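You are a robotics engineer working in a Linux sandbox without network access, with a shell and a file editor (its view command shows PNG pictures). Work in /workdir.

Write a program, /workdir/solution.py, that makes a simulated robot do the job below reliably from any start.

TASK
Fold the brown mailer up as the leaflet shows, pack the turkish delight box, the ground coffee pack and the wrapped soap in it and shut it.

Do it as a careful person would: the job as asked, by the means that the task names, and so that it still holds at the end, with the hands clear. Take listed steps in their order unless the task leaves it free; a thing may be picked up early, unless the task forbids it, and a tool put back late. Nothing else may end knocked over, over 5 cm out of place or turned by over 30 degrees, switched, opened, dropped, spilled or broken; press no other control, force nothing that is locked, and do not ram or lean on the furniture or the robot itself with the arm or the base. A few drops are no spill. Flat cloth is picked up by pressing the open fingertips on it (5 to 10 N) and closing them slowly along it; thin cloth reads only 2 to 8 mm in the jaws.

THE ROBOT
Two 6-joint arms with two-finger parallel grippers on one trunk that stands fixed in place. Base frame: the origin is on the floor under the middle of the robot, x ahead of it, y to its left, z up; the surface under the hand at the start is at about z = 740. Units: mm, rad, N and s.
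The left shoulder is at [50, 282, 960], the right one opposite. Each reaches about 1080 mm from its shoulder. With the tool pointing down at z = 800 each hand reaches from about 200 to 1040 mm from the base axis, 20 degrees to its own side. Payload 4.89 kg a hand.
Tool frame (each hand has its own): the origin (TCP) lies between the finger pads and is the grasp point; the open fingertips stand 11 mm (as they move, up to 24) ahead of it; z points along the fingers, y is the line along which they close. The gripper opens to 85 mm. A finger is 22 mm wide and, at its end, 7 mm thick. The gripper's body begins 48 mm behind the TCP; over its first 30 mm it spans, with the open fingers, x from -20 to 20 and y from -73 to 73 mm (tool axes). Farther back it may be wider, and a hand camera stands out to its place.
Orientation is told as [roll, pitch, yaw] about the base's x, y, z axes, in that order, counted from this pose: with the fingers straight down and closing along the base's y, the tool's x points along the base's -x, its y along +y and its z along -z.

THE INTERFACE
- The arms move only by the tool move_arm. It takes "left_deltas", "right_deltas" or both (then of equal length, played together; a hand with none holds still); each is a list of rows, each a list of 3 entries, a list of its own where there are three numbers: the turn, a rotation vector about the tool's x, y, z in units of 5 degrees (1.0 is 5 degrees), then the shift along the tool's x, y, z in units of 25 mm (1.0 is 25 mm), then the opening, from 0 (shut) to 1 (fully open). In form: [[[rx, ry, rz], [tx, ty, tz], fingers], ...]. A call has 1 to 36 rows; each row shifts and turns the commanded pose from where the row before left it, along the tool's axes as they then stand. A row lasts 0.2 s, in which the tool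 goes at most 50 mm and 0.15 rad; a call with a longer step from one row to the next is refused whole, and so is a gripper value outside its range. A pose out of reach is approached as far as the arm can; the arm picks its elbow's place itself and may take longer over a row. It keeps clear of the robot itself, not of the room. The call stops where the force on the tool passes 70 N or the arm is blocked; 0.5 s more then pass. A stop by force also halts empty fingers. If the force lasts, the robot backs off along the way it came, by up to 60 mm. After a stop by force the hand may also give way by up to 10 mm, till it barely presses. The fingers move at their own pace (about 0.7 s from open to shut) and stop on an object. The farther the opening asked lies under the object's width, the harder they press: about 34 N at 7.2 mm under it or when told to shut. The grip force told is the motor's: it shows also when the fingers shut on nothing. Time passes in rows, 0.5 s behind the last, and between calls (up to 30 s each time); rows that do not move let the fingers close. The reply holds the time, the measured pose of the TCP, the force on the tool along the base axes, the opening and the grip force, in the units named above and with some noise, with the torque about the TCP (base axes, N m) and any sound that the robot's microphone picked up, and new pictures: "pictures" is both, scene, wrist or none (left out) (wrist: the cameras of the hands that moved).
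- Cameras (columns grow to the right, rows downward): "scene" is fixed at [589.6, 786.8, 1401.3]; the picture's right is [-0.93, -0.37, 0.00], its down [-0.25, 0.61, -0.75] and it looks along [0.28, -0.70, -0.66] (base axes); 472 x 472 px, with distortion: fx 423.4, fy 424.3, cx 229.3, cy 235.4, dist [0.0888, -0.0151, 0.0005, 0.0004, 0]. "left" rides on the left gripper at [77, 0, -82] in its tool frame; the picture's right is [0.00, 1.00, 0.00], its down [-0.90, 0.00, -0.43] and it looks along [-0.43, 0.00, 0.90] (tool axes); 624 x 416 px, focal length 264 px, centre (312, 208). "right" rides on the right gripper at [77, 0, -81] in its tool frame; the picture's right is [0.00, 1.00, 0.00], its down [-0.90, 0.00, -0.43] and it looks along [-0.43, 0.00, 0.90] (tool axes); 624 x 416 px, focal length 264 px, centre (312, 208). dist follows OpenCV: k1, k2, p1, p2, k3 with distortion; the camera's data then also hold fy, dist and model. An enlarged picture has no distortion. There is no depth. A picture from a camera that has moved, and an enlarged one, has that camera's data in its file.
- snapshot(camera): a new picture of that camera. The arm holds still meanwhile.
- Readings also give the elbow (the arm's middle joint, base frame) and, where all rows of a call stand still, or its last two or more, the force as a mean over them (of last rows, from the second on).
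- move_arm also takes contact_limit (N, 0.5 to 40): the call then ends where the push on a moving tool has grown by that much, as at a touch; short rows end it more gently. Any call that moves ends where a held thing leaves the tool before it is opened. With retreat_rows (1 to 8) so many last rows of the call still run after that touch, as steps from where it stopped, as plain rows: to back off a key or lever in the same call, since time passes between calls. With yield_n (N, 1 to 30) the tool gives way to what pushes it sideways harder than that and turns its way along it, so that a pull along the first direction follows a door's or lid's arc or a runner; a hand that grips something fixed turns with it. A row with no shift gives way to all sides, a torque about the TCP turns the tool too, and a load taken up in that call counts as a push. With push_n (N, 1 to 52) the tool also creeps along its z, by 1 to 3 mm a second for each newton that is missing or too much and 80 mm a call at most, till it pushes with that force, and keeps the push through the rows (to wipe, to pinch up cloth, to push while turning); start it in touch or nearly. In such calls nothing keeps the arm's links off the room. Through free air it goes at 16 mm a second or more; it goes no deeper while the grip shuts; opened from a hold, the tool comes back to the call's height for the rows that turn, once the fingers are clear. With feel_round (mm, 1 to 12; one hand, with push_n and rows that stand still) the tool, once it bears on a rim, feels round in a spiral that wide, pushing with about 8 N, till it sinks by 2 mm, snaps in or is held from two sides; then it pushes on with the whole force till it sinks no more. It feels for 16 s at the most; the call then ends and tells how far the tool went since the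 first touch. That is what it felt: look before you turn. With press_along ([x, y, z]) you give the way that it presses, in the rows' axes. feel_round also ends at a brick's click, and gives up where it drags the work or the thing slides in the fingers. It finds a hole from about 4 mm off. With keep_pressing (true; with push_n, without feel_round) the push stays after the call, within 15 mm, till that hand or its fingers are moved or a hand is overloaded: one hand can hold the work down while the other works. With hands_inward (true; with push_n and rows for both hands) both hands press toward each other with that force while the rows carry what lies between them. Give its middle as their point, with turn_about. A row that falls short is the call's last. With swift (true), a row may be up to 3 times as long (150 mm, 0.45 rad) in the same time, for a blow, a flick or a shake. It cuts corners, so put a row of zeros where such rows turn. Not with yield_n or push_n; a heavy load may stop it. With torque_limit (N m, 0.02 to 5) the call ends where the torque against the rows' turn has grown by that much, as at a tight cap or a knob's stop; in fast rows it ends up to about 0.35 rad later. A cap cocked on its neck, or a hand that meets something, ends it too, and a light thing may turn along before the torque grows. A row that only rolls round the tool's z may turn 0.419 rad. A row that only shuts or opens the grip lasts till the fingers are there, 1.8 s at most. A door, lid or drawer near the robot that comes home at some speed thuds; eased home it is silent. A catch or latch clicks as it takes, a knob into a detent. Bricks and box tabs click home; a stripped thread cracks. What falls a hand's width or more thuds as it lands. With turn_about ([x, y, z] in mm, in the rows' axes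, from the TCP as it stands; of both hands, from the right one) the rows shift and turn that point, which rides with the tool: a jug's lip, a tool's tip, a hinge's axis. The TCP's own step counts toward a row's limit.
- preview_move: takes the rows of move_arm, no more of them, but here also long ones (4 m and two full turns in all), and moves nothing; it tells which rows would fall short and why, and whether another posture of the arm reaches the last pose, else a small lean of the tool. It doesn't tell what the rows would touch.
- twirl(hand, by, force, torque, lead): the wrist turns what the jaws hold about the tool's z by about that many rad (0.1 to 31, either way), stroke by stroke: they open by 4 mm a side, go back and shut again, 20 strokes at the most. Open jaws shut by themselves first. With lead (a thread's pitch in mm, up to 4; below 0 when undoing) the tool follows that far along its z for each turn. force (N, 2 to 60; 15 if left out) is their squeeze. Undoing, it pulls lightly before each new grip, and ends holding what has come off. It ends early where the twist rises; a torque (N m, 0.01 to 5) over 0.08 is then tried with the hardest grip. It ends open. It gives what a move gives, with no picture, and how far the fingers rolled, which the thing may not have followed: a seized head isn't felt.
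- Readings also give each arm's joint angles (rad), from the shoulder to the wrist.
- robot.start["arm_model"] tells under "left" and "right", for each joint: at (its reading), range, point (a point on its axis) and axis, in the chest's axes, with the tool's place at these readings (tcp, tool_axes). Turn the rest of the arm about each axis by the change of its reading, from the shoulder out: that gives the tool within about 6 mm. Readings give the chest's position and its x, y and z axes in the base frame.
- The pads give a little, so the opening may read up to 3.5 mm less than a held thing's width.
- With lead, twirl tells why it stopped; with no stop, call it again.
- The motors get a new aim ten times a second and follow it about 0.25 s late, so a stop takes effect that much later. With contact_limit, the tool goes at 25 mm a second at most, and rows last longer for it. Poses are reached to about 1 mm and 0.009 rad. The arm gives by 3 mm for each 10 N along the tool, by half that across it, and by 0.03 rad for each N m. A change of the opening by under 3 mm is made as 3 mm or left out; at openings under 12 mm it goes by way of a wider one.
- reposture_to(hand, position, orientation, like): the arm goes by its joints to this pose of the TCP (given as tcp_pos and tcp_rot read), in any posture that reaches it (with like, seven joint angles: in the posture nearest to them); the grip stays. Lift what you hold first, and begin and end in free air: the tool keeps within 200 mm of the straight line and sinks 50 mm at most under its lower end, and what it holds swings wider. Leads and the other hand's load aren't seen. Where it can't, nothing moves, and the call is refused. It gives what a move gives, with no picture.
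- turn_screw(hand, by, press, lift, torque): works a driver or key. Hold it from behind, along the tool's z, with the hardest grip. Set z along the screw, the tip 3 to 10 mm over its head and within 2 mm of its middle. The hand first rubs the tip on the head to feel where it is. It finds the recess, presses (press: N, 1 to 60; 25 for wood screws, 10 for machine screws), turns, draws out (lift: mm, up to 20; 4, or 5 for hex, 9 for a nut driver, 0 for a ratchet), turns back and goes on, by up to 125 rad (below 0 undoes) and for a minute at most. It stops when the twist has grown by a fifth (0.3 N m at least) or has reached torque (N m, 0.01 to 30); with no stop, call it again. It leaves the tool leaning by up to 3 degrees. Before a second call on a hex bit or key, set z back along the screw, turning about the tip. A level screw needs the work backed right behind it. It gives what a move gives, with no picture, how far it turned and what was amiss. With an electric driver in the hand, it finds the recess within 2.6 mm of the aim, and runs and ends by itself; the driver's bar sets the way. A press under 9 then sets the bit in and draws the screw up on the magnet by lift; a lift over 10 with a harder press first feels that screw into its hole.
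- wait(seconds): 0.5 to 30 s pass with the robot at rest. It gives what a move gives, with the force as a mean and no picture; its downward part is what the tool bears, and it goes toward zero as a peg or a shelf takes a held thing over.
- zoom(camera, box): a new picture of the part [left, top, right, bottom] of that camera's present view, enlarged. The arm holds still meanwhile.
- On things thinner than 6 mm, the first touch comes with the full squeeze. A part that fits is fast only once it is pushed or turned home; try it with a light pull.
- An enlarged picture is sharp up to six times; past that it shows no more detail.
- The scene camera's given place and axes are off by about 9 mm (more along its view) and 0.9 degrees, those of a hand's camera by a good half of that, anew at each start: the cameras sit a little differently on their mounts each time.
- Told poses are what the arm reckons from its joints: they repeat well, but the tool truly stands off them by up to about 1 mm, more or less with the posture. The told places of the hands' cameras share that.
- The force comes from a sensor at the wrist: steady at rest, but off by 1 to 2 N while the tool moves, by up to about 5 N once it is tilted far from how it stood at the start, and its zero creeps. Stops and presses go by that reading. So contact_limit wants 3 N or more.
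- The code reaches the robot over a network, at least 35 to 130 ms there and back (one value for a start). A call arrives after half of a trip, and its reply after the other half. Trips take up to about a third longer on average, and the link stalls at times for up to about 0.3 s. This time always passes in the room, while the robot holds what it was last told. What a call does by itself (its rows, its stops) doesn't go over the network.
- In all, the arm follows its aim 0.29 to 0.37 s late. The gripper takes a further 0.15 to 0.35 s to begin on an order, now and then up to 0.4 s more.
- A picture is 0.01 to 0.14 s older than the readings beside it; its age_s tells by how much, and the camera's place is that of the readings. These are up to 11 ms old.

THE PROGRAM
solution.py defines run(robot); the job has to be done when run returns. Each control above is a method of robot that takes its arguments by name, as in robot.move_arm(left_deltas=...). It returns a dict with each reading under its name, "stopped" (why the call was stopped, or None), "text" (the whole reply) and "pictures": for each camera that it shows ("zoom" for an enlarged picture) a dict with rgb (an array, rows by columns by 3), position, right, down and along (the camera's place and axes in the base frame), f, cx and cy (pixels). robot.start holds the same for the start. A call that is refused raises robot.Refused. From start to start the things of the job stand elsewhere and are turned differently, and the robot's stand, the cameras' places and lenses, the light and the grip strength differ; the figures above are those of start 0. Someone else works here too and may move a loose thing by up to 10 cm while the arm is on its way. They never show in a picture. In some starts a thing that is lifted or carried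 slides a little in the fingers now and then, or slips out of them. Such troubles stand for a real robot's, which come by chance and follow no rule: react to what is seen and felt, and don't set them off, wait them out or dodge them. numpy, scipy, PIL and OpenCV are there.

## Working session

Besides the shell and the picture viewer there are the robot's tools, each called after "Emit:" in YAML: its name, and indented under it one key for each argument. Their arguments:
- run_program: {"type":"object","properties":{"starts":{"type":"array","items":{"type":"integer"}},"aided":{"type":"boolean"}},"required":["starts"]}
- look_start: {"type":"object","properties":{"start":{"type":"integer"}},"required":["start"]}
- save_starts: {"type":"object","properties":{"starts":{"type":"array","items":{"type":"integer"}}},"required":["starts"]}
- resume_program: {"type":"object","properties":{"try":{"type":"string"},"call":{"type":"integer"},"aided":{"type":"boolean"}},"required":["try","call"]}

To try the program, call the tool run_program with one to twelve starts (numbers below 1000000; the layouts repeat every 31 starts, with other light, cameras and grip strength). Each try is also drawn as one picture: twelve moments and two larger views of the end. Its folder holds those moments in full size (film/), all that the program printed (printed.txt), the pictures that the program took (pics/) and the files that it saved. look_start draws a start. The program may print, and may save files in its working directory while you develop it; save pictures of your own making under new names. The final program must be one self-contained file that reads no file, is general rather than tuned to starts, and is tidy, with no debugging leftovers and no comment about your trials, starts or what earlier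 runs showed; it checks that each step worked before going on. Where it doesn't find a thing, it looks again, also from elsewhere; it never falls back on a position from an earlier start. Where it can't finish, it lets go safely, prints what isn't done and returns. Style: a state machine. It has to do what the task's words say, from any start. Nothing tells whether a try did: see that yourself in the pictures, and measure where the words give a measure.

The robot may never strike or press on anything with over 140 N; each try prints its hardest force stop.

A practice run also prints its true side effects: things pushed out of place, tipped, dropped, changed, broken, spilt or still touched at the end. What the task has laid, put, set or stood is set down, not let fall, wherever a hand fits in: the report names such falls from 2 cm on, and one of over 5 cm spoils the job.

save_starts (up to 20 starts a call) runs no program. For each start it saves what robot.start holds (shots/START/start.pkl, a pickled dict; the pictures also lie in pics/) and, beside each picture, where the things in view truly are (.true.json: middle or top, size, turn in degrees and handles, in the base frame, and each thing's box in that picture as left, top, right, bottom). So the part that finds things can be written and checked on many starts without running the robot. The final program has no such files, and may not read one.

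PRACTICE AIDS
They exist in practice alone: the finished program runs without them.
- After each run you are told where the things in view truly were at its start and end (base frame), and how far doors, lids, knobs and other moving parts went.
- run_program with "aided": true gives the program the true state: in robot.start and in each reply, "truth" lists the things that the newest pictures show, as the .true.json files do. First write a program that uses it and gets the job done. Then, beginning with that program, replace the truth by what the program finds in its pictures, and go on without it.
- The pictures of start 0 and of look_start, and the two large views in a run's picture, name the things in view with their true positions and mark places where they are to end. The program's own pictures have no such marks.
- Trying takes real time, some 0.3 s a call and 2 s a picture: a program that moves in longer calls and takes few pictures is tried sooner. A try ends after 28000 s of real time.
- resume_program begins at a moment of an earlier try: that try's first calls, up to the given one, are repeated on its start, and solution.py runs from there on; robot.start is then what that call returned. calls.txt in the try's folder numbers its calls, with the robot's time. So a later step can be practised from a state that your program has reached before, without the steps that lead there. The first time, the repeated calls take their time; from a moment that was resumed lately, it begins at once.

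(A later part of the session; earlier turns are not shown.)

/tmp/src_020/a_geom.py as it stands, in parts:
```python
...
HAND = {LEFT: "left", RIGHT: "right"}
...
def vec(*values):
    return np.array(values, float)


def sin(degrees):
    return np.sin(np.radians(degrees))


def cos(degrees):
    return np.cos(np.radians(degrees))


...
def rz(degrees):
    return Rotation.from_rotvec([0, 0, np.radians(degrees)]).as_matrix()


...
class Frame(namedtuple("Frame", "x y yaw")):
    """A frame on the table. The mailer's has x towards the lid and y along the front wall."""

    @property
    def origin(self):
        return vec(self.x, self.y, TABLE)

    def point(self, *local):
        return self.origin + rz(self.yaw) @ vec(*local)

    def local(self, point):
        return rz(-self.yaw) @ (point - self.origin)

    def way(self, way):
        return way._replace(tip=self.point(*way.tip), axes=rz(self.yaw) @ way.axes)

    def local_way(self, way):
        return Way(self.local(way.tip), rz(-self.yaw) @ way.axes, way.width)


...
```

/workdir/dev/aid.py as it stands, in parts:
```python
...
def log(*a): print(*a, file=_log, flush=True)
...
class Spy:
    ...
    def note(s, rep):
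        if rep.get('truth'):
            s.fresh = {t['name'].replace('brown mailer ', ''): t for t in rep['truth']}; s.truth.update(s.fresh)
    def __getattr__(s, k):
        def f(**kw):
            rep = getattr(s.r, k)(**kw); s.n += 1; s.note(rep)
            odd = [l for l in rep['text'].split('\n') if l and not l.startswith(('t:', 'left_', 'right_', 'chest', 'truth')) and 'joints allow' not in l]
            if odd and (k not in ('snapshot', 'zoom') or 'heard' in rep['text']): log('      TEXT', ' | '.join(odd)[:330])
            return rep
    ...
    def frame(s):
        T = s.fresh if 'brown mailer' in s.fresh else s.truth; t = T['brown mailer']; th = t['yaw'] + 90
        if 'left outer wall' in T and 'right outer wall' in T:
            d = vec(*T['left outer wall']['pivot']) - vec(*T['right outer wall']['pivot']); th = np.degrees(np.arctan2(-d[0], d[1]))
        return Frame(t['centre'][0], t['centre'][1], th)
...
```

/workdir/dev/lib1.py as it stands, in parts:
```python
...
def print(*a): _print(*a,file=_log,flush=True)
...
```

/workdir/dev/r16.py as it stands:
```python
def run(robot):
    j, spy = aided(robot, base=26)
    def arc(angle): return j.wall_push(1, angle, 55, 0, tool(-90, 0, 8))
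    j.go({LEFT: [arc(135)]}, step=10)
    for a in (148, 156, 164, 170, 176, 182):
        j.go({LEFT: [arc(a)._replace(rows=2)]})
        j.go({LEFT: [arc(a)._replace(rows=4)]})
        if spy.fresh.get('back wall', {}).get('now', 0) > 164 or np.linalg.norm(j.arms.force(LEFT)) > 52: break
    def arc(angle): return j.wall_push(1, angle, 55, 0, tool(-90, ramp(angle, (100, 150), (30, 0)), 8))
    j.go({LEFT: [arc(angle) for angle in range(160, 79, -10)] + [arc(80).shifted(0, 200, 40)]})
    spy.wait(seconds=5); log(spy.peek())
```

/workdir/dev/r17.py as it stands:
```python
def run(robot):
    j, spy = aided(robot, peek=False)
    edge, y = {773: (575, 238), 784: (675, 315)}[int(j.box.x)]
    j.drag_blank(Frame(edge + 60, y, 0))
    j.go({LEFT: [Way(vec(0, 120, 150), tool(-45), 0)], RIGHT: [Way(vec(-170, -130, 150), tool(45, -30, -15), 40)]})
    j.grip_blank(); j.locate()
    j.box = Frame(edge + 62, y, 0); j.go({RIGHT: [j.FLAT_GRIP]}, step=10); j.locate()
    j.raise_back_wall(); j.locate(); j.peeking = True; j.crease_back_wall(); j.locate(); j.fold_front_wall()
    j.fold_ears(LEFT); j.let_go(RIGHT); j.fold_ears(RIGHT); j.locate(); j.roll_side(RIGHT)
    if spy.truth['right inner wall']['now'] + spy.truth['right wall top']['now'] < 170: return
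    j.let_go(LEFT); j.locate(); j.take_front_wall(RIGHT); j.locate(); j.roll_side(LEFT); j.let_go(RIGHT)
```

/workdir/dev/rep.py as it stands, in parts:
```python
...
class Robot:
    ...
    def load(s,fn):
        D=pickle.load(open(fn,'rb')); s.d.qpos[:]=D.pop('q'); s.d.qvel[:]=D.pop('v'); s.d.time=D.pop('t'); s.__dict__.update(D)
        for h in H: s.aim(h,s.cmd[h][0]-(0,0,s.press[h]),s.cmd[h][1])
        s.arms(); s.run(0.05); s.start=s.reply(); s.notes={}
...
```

View /workdir/m.png

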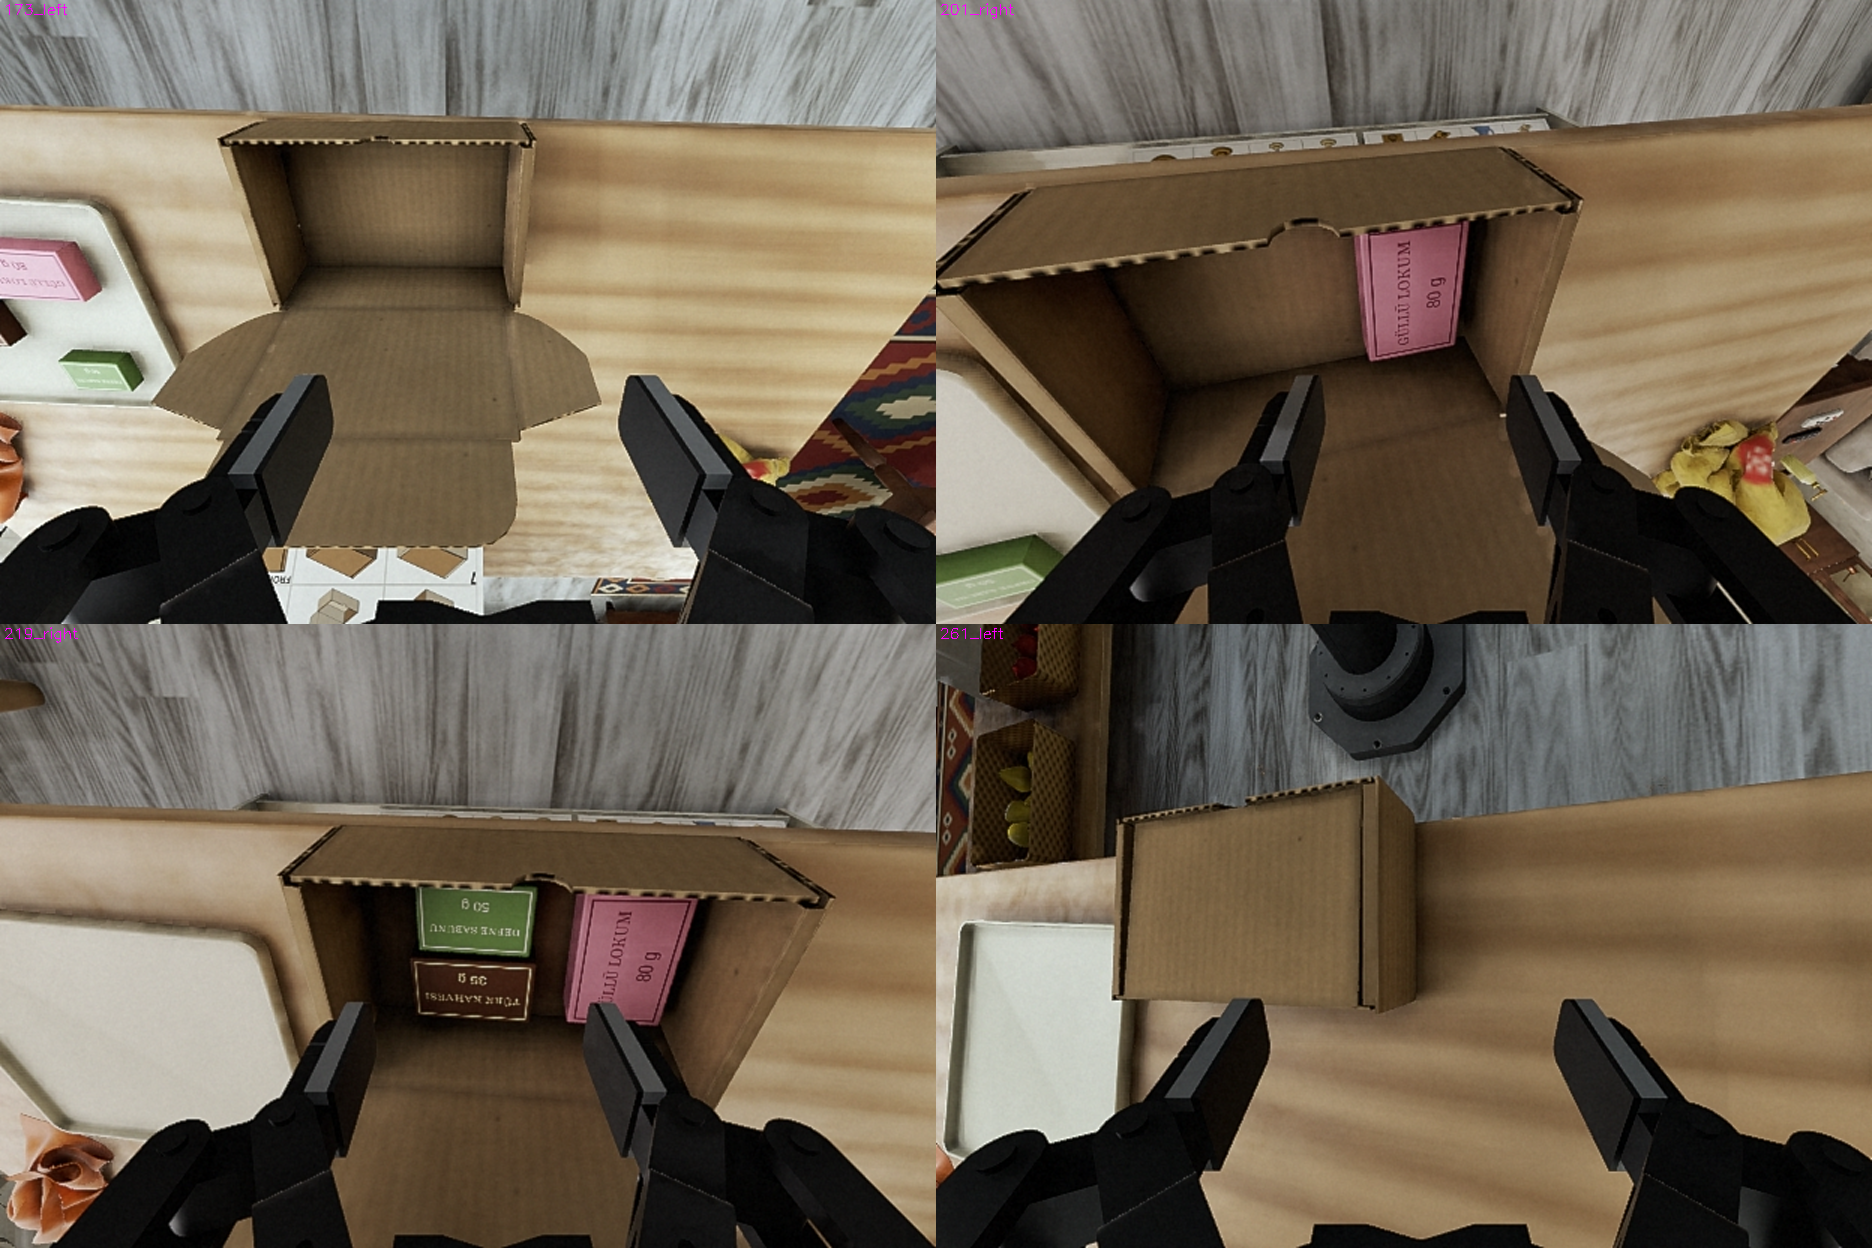

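```bash
cd /workdir; cat > src/c1_model.py <<'E'

# ---------------------------------------------------------------- the mailer's shape

Panel = namedtuple("Panel", "parent hinge axis outline")


def oblong(x0, x1, y0, y1):
    return [(x0, y0), (x1, y0), (x1, y1), (x0, y1)]


def mailer_panels():
    """The panels as they lie in the flat blank. Each folds up about the hinge to its parent."""
    tuck = [(243.5, 84), (288, 80), (297, 76), (300, 68)]
    ear = [(3, 0), (3, 56), (42, 56), (55, 36), (61, 0)]
    wing = [(126, 87.3), (128, 103), (135, 114), (150, 127), (176, 143), (216, 143), (238, 87.3)]
    panels = {
        "base": Panel(None, (0, 0), (0, 1, 0), oblong(-61.5, 61.5, -98.2, 98.2)),
        "front": Panel("base", (-61.5, 0), (0, 1, 0), oblong(-124.3, -61.5, -95, 95)),
        "back": Panel("base", (61.5, 0), (0, -1, 0), oblong(61.5, 124.6, -95, 95)),
        "lid": Panel("back", (124.6, 0), (0, -1, 0), oblong(124.6, 243.5, -87.3, 87.3)),
        "tuck": Panel("lid", (243.5, 0), (0, -1, 0), tuck + [(x, -y) for x, y in tuck[::-1]]),
    }
    for side in HAND:
        for name, parent, hinge, outline in (
                ("front ear", "front", 95, [(-61.5 - height, 95 + depth) for height, depth in ear]),
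                ("back ear", "back", 95, [(61.5 + height, 95 + depth) for height, depth in ear]),
                ("outer", "base", 98.2, oblong(-63, 63, 98.2, 161.4)),
                ("top", ("outer", side), 161.4, oblong(-58, 58, 161.4, 168)),
                ("inner", ("top", side), 168, oblong(-58, 58, 168, 229.5)),
                ("wing", "lid", 87.3, wing)):
            panels[name, side] = Panel(parent, (0, hinge * side), (side, 0, 0), [(x, y * side) for x, y in outline])
    return panels


PANELS = mailer_panels()


def along_outline(outline, spacing):
    """Points round a polygon at z = 0, and its direction at each."""
    corners = np.c_[np.array(outline, float), np.zeros(len(outline))]
    points, directions = [], []
    for start, end in zip(corners, np.roll(corners, -1, 0)):
        length = np.linalg.norm(end - start)
        count = int(round(length / spacing))
        points += [start + (end - start) * (step + 0.5) / count for step in range(count)]
        directions += [(end - start) / length] * count
    return np.array(points), np.array(directions)


RIMS = {name: along_outline(panel.outline, 5) for name, panel in PANELS.items()}


def placed_panels(folds):
    """The turn and the shift of each panel in the mailer's frame, at these angles of the creases."""
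    placed = {None: (np.eye(3), vec(0, 0, 1.5))}
    for name, panel in PANELS.items():
        turn, shift = placed[panel.parent]
        fold, hinge = cv2.Rodrigues(np.radians(folds.get(name, 0)) * vec(*panel.axis))[0], vec(*panel.hinge, 0)
        placed[name] = (turn @ fold, shift + turn @ (hinge - fold @ hinge))
    del placed[None]
    return placed


def hidden(points, eye, placed):
    """Which of the points lie behind a panel, seen from the eye."""
    covered = np.zeros(len(points), bool)
    for name, (turn, shift) in placed.items():
        far, near = (points - shift) @ turn, (eye - shift) @ turn
        behind = np.flatnonzero(far[:, 2] * np.sign(near[2]) < -2)
        crossing = near[:2] + (far[behind, :2] - near[:2]) * near[2] / (near[2] - far[behind, 2:])
        corners = np.array(PANELS[name].outline, float)
        sides = np.roll(corners, -1, 0) - corners
        leftward = sides[:, 0] * (crossing[:, 1:] - corners[:, 1]) - sides[:, 1] * (crossing[:, :1] - corners[:, 0])
        covered[behind[(leftward > 0).all(1) | (leftward < 0).all(1)]] = True
    return covered


def mailer_edges(folds, eye):
    """Points on the edges and creases that can be seen from the eye, and their directions."""
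    placed = placed_panels(folds)
    points, directions = [], []
    for name, (turn, shift) in placed.items():
        rim = RIMS[name][0] @ turn.T + shift
        facing = (eye - rim) @ turn[:, 2] / np.linalg.norm(eye - rim, axis=1)
        points.append(rim + 1.5 * facing[:, None] * turn[:, 2])
        directions.append(RIMS[name][1] @ turn.T)
    points, directions = np.vstack(points), np.vstack(directions)
    seen = ~hidden(points, eye, placed)
    return points[seen], directions[seen]
E
cat > src/c2_view.py <<'E'

# ---------------------------------------------------------------- pictures

class View:
    """A hand camera's picture, with a map of its edges for each of several directions."""

    DIRECTIONS = 12
    FINE, COARSE = (1.3, 5), (3.5, 11)

    def __init__(self, picture, mount=np.zeros(6)):
        self.picture, self.rgb = picture, picture["rgb"]
        self.remount(mount)
        light = cv2.GaussianBlur(np.log(self.rgb.astype(np.float32) + 10), (0, 0), 0.9)
        across, down = (cv2.Sobel(light, cv2.CV_32F, *order) / 8 for order in ((1, 0), (0, 1)))
        self.slopes = []
        for angle in np.arange(self.DIRECTIONS) * 180 / self.DIRECTIONS:
            normal = ((down * cos(angle) - across * sin(angle)) ** 2).mean(2)
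            tangent = ((across * cos(angle) + down * sin(angle)) ** 2).mean(2)
            self.slopes.append((normal / (normal + 3 * tangent + 0.015 ** 2)).astype(np.float32))
        self.maps = {}

    def remount(self, mount):
        """Corrects the told place by the camera's offset on its mount: a shift in mm and a turn in mrad."""
        told = np.array([self.picture[name] for name in ("right", "down", "along")], float)
        self.eye = vec(*self.picture["position"]) + mount[:3] @ told
        self.axes = cv2.Rodrigues(mount[3:] / 1000)[0] @ told

    def project(self, points):
        seen = (points - self.eye) @ self.axes.T
        scale = self.picture["f"] / np.maximum(seen[..., 2], 1)
        return self.picture["cx"] + scale * seen[..., 0], self.picture["cy"] + scale * seen[..., 1]

    def evidence(self, points, directions, blur=FINE):
        """How well the picture shows an edge of that direction at each point; about 0 where there is none."""
        if blur not in self.maps:
            maps = [cv2.GaussianBlur(slope, (0, 0), blur[0]) - cv2.GaussianBlur(slope, (0, 0), blur[1]) for slope in self.slopes]
            self.maps[blur] = np.array(maps + maps[:1])
        column, row = self.project(points)
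        next_column, next_row = self.project(points + directions)
        angle = np.arctan2(next_row - row, next_column - column) % np.pi * self.DIRECTIONS / np.pi
        return ndimage.map_coordinates(self.maps[blur], [angle, row, column], order=int(blur == self.FINE))
E
cat > dev/v.py <<'E'
import sys,pickle,json,glob,time,numpy as np,cv2
np.set_printoptions(precision=1,suppress=True,linewidth=200)
for p in ['/workdir/src/a_geom.py','/workdir/src/b_arms.py']+sorted(glob.glob('/workdir/src/c*.py')): exec(compile(open(p).read(),p,'exec'),globals())
def truth(S):
    T={}
    for cam in ('scene','left','right'):
        for t in json.load(open(f'/workdir/shots/{S}/pics/000_{cam}.true.json'))['things']: T[t['name'].replace('brown mailer ','')]=t
    return T
def true_frame(T):
    t=T['brown mailer']; th=t['yaw']+90
    P=[(vec(*T[k]['centre'][:2]),vec(*l)) for k,l in (('left inner wall',(0,198.75)),('right inner wall',(0,-198.75)),('left outer wall',(0,129.8)),('right outer wall',(0,-129.8)),('left wall top',(0,164.7)),('right wall top',(0,-164.7)),('front wall',(-93,0)),('back wall',(93,0)),('lid',(184,0))) if k in T and abs(T[k]['now'])<1]
    if len(P)>3:
        a=np.array([p[0] for p in P]); b=np.array([p[1] for p in P]); A=a-a.mean(0); B=b-b.mean(0)
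        th=np.degrees(np.arctan2((B[:,0]*A[:,1]-B[:,1]*A[:,0]).sum(),(A*B).sum())); c=a.mean(0)-rz(th)[:2,:2]@b.mean(0); return Frame(c[0],c[1],th)
    return Frame(*t['centre'][:2],th)
def start(S): return pickle.load(open(f'/workdir/shots/{S}/start.pkl','rb'))
def loadpic(fn):
    d=json.load(open(fn[:-4]+'.json')); d=d.get('camera',d) if isinstance(d.get('camera'),dict) else d; d['rgb']=cv2.imread(fn)[...,::-1].copy(); return d
def draw(view,pts,k=2,text='',col=(255,255,0),im=None):
    if im is None: im=cv2.resize(view.rgb[...,::-1],None,fx=k,fy=k,interpolation=cv2.INTER_CUBIC)
    u,v=view.project(pts)
    for a,b in zip(u,v):
        if abs(a)<5000 and abs(b)<5000: cv2.circle(im,(int(((a+.5)*k-.5)*16),int(((b+.5)*k-.5)*16)),14,col,-1,cv2.LINE_AA,4)
    if text: cv2.putText(im,text,(4,18),0,0.55,(255,0,255),2)
    return im
def tile(ims,cols,fn='/workdir/m.png'):
    ims=list(ims)+[ims[0]*0]*(-len(ims)%cols); cv2.imwrite(fn,np.vstack([np.hstack(ims[i:i+cols]) for i in range(0,len(ims),cols)]))
E
cat runs/019_start2/pics/173_left.json; cat > /tmp/t.py <<'E'
import sys; sys.path.insert(0,'/workdir/dev')
from v import *
from scipy.optimize import minimize
acc=0;n=0
for S in range(31):
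    v=View(start(S)['pictures']['left']); f=true_frame(truth(S)); P,D=mailer_edges({},f.local(v.eye)); P=P@rz(f.yaw).T+f.origin; D=D@rz(f.yaw).T
    sc=np.array([1,1,1,3,3,3.]); m=np.zeros(6); t=time.time()
    for blur in (View.COARSE,(2,7),View.FINE):
        def cost(q): v.remount(q*sc); return -v.evidence(P,D,blur).sum()+0.5*((q*sc/[6,6,6,10,10,10])**2).sum()
        m=minimize(cost,m,method='Powell',options=dict(xtol=0.05,ftol=1e-4)).x
    v.remount(m*sc); print(S,m*sc,'%.3f'%v.evidence(P,D).mean(),'%.1f'%(time.time()-t))
    X,Y=np.meshgrid(np.arange(-140,320,0.4),np.arange(-245,245,0.4),indexing='ij'); u,w=v.project(np.dstack([X,Y,X*0+3])@rz(f.yaw).T+f.origin)
    im=cv2.remap(v.rgb.astype('f'),u.astype('f'),w.astype('f'),cv2.INTER_CUBIC); im=im/np.median(im[300:450,500:700].reshape(-1,3),axis=0); ok=((im[...,0]>0.45)&(u>0)&(u<623)&(w>0)&(w<415))[...,None]
    acc=acc+im*ok; n=n+ok
A=acc/np.maximum(n,1); im=np.clip((A-0.65)*400,0,255).astype('u1')[...,::-1].copy()
for p in PANELS.values():
    for q in along_outline(p.outline,5)[0]: cv2.circle(im,(int((q[1]+245)/0.4),int((q[0]+140)/0.4)),1,(0,0,255),-1)
cv2.imwrite('/workdir/m.png',im)
E
python3 /tmp/t.py
```

```text
{"position": [620.4, 372.1, 1066.6], "right": [-0.0228, 0.9997, 0.002], "down": [0.8149, 0.0174, 0.5792], "along": [0.579, 0.0149, -0.8151], "f": 264.4, "cx": 312.0, "cy": 208.0, "age_s": 0.014}0 [ 2.2  4.3  9.4 -1.4  4.4  0.9] 0.152 0.2
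1 [-4.6  7.4  2.9 -6.9 -1.7 -2.6] 0.147 0.2
2 [-3.7  4.7  3.9  0.3 -1.1  1. ] 0.161 0.2
3 [ 6.9 -0.5  7.8 -2.9  6.   5.1] 0.169 0.2
4 [-6.7  1.5  2.2 -6.3  5.3 -2.5] 0.170 0.2
5 [-4.1  3.  -1.4 -9.5 -1.7  2.1] 0.141 0.2
6 [-0.4 -3.2 -0.4  2.3 -0.2 -0.4] 0.140 0.2
7 [ 1.8  4.4 11.9  0.8 -3.8  0.1] 0.182 0.2
8 [-0.8  4.4  1.2  1.  -1.1  4.1] 0.147 0.2
9 [-3.3 -0.4  1.2  3.7 -2.4 -1.6] 0.184 0.2
10 [ 6.7  3.6 -0.7 -4.7  2.6  8.4] 0.154 0.2
11 [-9.9  1.1 -6.7  1.7 -4.8 -3.8] 0.165 0.2
12 [ -3.3  -2.4  -1.7  -6.1 -15.6   7.7] 0.171 0.2
13 [-4.9  3.4  5.   2.   1.1 -6.2] 0.155 0.2
14 [ -1.4   3.4  -3.8   0.8 -10.1  -0.1] 0.177 0.2
15 [ 1.1  4.6  7.9  2.  -1.3 -1.6] 0.168 0.2
16 [-8.3  2.8 -0.7  0.9 -6.   4.5] 0.145 0.2
17 [ 0.2  5.6  0.3 -4.9 -1.9 -4.6] 0.157 0.2
18 [-9.  -0.8  7.2  2.8 -5.9 -3.2] 0.138 0.2
19 [ -1.9  -0.3 -12.7  -4.7  -2.6   6.5] 0.155 0.2
20 [-2.6  8.8  0.2 -8.3  1.7 -3. ] 0.162 0.2
21 [-5.2 -0.1  1.4 -5.  -4.9 -6.1] 0.168 0.2
22 [-2.3  8.9 -0.6 -7.8 -6.1 -4.5] 0.165 0.2
23 [-3.3  5.2 -1.9 -2.   0.4  3. ] 0.158 0.2
24 [-0.1  5.2 -5.5 -0.  -2.3  7.2] 0.146 0.2
25 [ 4.7  6.9 -0.5 -0.2 -4.8 -9.4] 0.177 0.2
26 [-1.7  1.6  5.1 -6.9 -4.8 -4.5] 0.196 0.2
27 [-6.2  3.6 -7.6 -3.7 -8.5 -4. ] 0.178 0.2
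28 [ -1.9   3.4  -1.3 -11.7  -3.   -7.1] 0.158 0.2
29 [-2.3  3.7  1.2  0.5  0.5  4.9] 0.155 0.2
30 [-5.1  6.7  8.  -3.3  4.6 -8.9] 0.169 0.2
```

View /workdir/m.png

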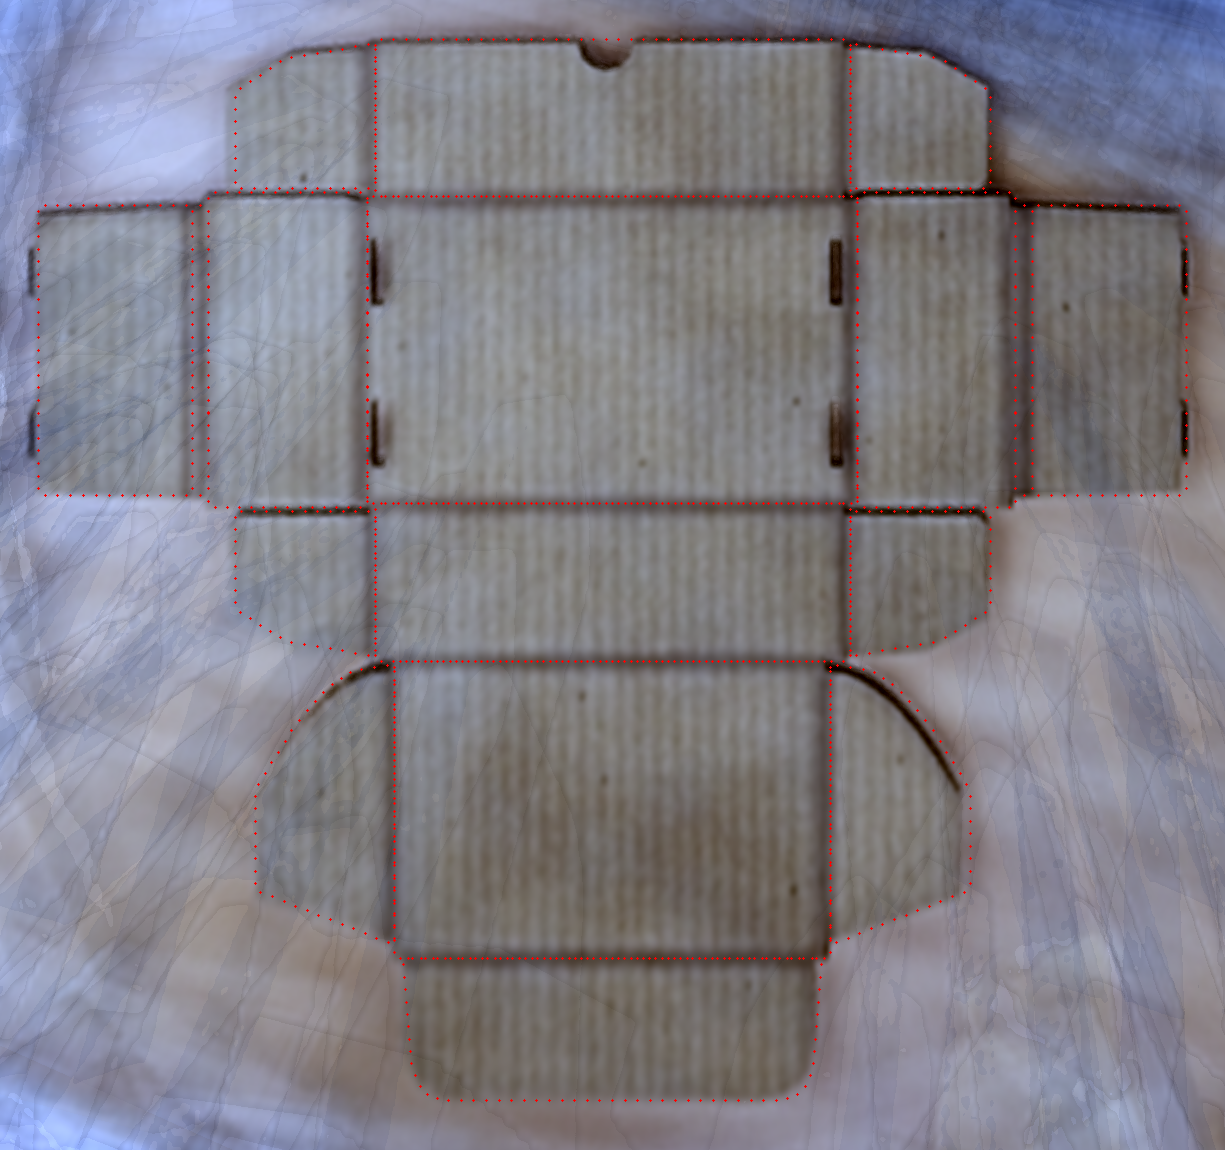

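```bash
cd /workdir; python3 - <<'E'
s=open('src/c2_view.py').read()
a=s.index("        light = cv2"); b=s.index("        self.maps = {}")
s=s[:a]+'''        light = cv2.GaussianBlur(np.log(self.rgb.astype(np.float32) + 10), (0, 0), 1.0)
        x, y, xx, xy, yy = (cv2.Sobel(light, cv2.CV_32F, *order, scale=scale) for order, scale in (
            ((1, 0), 1 / 8), ((0, 1), 1 / 8), ((2, 0), 1 / 2), ((1, 1), 1 / 2), ((0, 2), 1 / 2)))
        energy = []
        for angle in np.arange(self.DIRECTIONS) * 180 / self.DIRECTIONS:
            u, v = float(-sin(angle)), float(cos(angle))
            energy.append(((u * x + v * y) ** 2 + (u * u * xx + 2 * u * v * xy + v * v * yy) ** 2).mean(2))
        energy = np.array(energy)
        self.slopes = energy / (energy + 3 * np.roll(energy, self.DIRECTIONS // 2, 0) + 0.025 ** 2)
'''+s[b:]
open('src/c2_view.py','w').write(s)
E
python3 /tmp/t.py | awk '{printf "%s | ", $0} NR%3==0 {print ""}'
```

```text
0 [ 5.2  0.7  9.3  2.1  5.4 -2. ] 0.184 0.2 | 1 [ 1.1  4.   4.1 -2.3  6.  -2.8] 0.172 0.2 | 2 [-0.4  3.9  3.1  0.3  1.5 -0.5] 0.182 0.2 | 
3 [ 2.9 -3.7  8.3  1.3  3.1  4.5] 0.203 0.3 | 4 [-1.1 -2.2  3.  -0.4 10.8 -3.4] 0.196 0.2 | 5 [ 0.  -1.2 -0.4  0.6  1.5  2.5] 0.166 0.2 | 
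6 [ 3.6 -3.1 -1.3  1.5  0.8  0.8] 0.168 0.2 | 7 [ 6.4  3.8  9.5 -1.8  2.5 -0.7] 0.210 0.2 | 8 [3.9 1.9 0.6 0.4 5.3 4. ] 0.179 0.2 | 
9 [-0.5 -2.3  1.3  5.5 -1.1 -3.3] 0.210 0.2 | 10 [ 3.9  5.2 -3.5 -7.8  2.8  4.5] 0.187 0.2 | 11 [-3.5 -1.2 -5.7  3.8  2.9 -5.1] 0.203 0.2 | 
12 [ 2.6 -5.   0.1 -2.8 -8.3  6.4] 0.196 0.2 | 13 [-2.9  0.1  4.4  5.9  1.2 -9.6] 0.188 0.2 | 14 [ 6.6 -0.5 -5.2  5.2  1.1 -3. ] 0.205 0.2 | 
15 [ 3.3  2.5  6.4  2.4 -0.6 -4.7] 0.198 0.2 | 16 [-2.5  0.1  1.8  6.5  1.7  3.1] 0.177 0.2 | 17 [ 2.  -0.3 -0.1  3.9 -2.5 -6.6] 0.192 0.2 | 
18 [-1.5  1.3  7.8 -2.4  3.6 -4.4] 0.157 0.2 | 19 [  3.7  -4.5 -14.1   0.1   5.2   4.8] 0.183 0.2 | 20 [ 3.3  5.2  1.6 -3.1  8.8 -3.5] 0.189 0.2 | 
21 [ 0.8  0.3  1.1 -6.6  1.7 -7.1] 0.197 0.2 | 22 [ 3.6  5.   0.  -1.6  2.6 -4.4] 0.195 0.2 | 23 [-0.2  3.8 -2.4 -2.1  1.2 -0. ] 0.186 0.2 | 
24 [ 1.8  1.2 -5.3  5.5 -2.   3.5] 0.173 0.2 | 25 [  8.4   5.1  -0.1   2.3  -2.5 -11.4] 0.207 0.2 | 26 [ 0.7 -1.2  6.3 -3.  -4.4 -5.8] 0.221 0.2 | 
27 [-0.6  3.1 -8.2 -3.3 -1.4 -4. ] 0.206 0.2 | 28 [ 2.5  0.6  1.4 -6.6  1.3 -8.6] 0.184 0.3 | 29 [-0.3  1.4  1.1  0.6  0.1  1. ] 0.180 0.2 | 
30 [  0.1   3.1  10.1   2.1   9.4 -10. ] 0.205 0.2 | 
```

View /workdir/m.png

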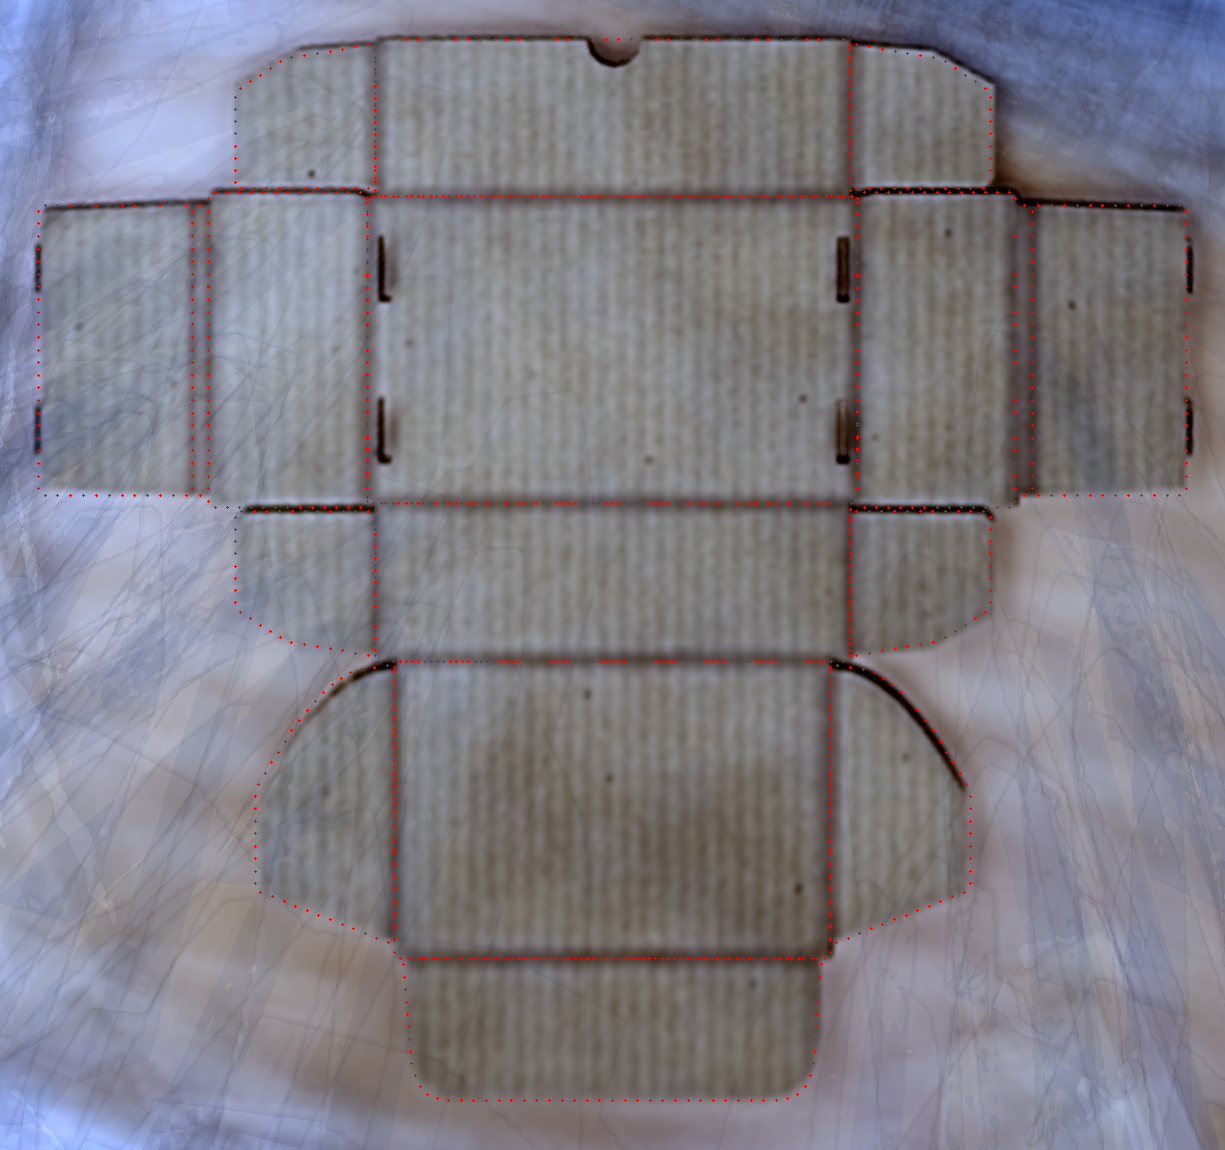

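```bash
cd /workdir; sed -i 's/oblong(-63, 63, 98.2, 161.4)/oblong(-63.5, 63.5, 98.2, 161.4)/; s/oblong(-58, 58, 161.4, 168)/oblong(-59.5, 59.5, 161.4, 168)/; s/oblong(-58, 58, 168, 229.5))/[(-59.5, 168), (59.5, 168), (57, 228.5), (-57, 228.5)])/' src/c1_model.py
cat > /tmp/t.py <<'E'
import sys; sys.path.insert(0,'/workdir/dev')
from v import *
import matplotlib; matplotlib.use('Agg'); import matplotlib.pyplot as plt
E
python3 /tmp/t.py 2>&1 | tail -1
cat > /tmp/t.py <<'E'
import sys; sys.path.insert(0,'/workdir/dev')
from v import *
ims=[]
for S in range(31):
    st=start(S); T=truth(S); v=View(st['pictures']['right']); L=np.log(cv2.GaussianBlur(v.rgb.astype('f'),(0,0),1.5)+3)
    def col(P):
        u,w=v.project(P); ok=(u>0)&(u<623)&(w>0)&(w<415)
        if ok.sum()<3: return np.full(3,np.nan)
        c=L[w[ok].astype(int),u[ok].astype(int)]; return np.median(np.c_[c[:,0]-c[:,1],c[:,2]-c[:,1],c[:,1]],axis=0)
    g=np.array([(a,b,0) for a in np.linspace(-1,1,5) for b in np.linspace(-1,1,5)])
    if 'cream goods tray' not in T: continue
    tray=col(vec(*T['cream goods tray']['centre'])+g*(100,100,0)); o=[tray*100]
    for n in ('turkish delight box','ground coffee pack','wrapped soap'):
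        o.append(100*(col(vec(*T[n]['centre'])+g*(10,10,0)+(0,0,10))-tray) if n in T else None)
    o.append(100*(col(vec(*T['cream goods tray']['centre'])+g*(60,15,0)+(0,-160,0))-tray)); o.append(100*(col(true_frame(T).point(0,-130,3)+g*20)-tray))
    print(S,*[np.round(x) if x is not None else x for x in o])
    ims.append(cv2.resize(v.rgb[...,::-1],None,fx=0.6,fy=0.6,interpolation=cv2.INTER_AREA))
tile(ims[:25],5)
E
python3 /tmp/t.py | tr -d '.'
```

```text
ModuleNotFoundError: No module named 'matplotlib'
0 [ -0  -7 539] [ 25  16 -21] [ 32 -17 -77] [-18 -35 -11] [ 8 -9 -6] [ 12 -21 -26]
1 [  3 -12 522] [ 37  23 -27] [ 34 -18 -95] [-24 -40 -17] [ 11 -12  -8] [ 15 -21 -36]
2 [  3  -9 509] [ -2   7 -88] [ 33 -23 -74] [-16 -31 -11] [  9 -14  -5] [ 11 -21 -22]
3 [  2  -8 530] [ 25  16 -16] [ 28 -20 -67] [-17 -32  -8] [  8 -10  -5] [ 11 -20 -18]
4 [  2  -6 535] [ 18  12 -11] [ 32 -21 -82] [-16 -32 -14] [ 7 -8 -6] [  9 -17 -22]
5 [ -0  -6 527] [ 25  16 -18] [ 28 -12 -63] [-17 -32 -10] [ 8 -8 -4] [ 11 -19 -20]
6 [  3  -6 541] [ 19  12 -13] [ 33 -20 -85] [-14 -23  -9] [  6  -6 -11] [ 10 -19 -31]
7 [  1  -8 545] [ 19  13 -12] [ 29 -22 -73] [-18 -38 -13] [  8 -11  -7] [ 10 -20 -21]
8 [  2  -7 534] [ 24  16 -16] [ 32 -18 -78] [-17 -30  -9] [  9 -12  -7] [ 12 -20 -26]
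9 [  2 -11 536] [ 24  16 -14] [ 33 -16 -76] [-18 -33  -4] [ 7 -9  1] [ 12 -21 -23]
10 [  4  -6 530] [21 14 -6] [ 18 -12 -90] [-19 -41  -9] [  9 -13  -5] [ 11 -20 -18]
11 [  3  -7 546] [ 23  16 -19] [ 23 -14 -55] [-16 -32 -12] [   8   -8 -159] [ 11 -20 -26]
12 [  3 -10 538] [ 25  16 -20] [ 35 -24 -80] [-19 -40 -15] [  8 -15  -9] [ 12 -22 -27]
13 [  2  -5 533] [ 25  15 -16] [ 29 -19 -65] [ -1  -3 -95] [  8 -12  -5] [ 12 -20 -25]
14 [  0  -7 538] [ 21  14 -12] [ 25 -13 -56] [-17 -31 -10] [ 7 -8 -6] [ 10 -19 -22]
15 [  3  -6 515] [ 24  14 -20] [ 26 -16 -61] [-15 -31 -11] [ 6 -8 -7] [ 10 -20 -21]
16 [ -5  -2 528] [ 22  15 -14] [ 33 -17 -78] [-17 -33  -9] [ 7 -8 -3] [  9 -18 -21]
17 [  4  -8 532] [ 25  16 -18] [ 28 -20 -69] [-19 -36 -13] [  8 -11 -10] [ 12 -21 -25]
19 [  2 -14 521] [ 38  24 -35] [ 28 -16 -79] [-22 -34 -16] [ 11 -12 -12] [ 17 -21 -46]
20 [  3  -7 536] [ 23  15 -18] [ 28 -15 -69] [-16 -30  -9] [ 7 -7 -4] [ 10 -20 -26]
22 [ 18 -14 525] [ 24  15 -22] [ 25 -19 -60] [-18 -34 -12] [  7 -10  -8] [ 10 -19 -26]
23 [  6  -9 533] [ 23  14 -13] [ 23 -18 -53] [-17 -33  -9] [  8 -11  -4] [ 11 -21 -20]
24 [  3 -11 535] [ 26  16 -19] [ 29 -16 -73] [-18 -38 -12] [  10  -11 -156] [ 13 -23 -28]
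26 [  1  -6 516] [ 26  16 -23] [ 25 -15 -63] [-16 -30  -9] [ 8 -9 -6] [ 12 -20 -28]
27 [  3  -8 504] [ 31  21 -22] [  37  -19 -102] [-28 -47 -29] [ 11 -11 -10] [ 17 -21 -48]
28 [  0  -9 512] [ 36  23 -26] [ 39 -21 -98] [-25 -44 -20] [ 12 -14  -7] [ 15 -22 -37]
29 [  2  -6 533] [ 22  14 -16] [ 35 -20 -76] [-13 -25 -28] [  7 -10  -5] [  9 -18 -18]
30 [  3  -9 539] [ 27  17 -21] [ 36 -22 -93] [-20 -39 -14] [  8 -11  -5] [ 11 -20 -24]
```

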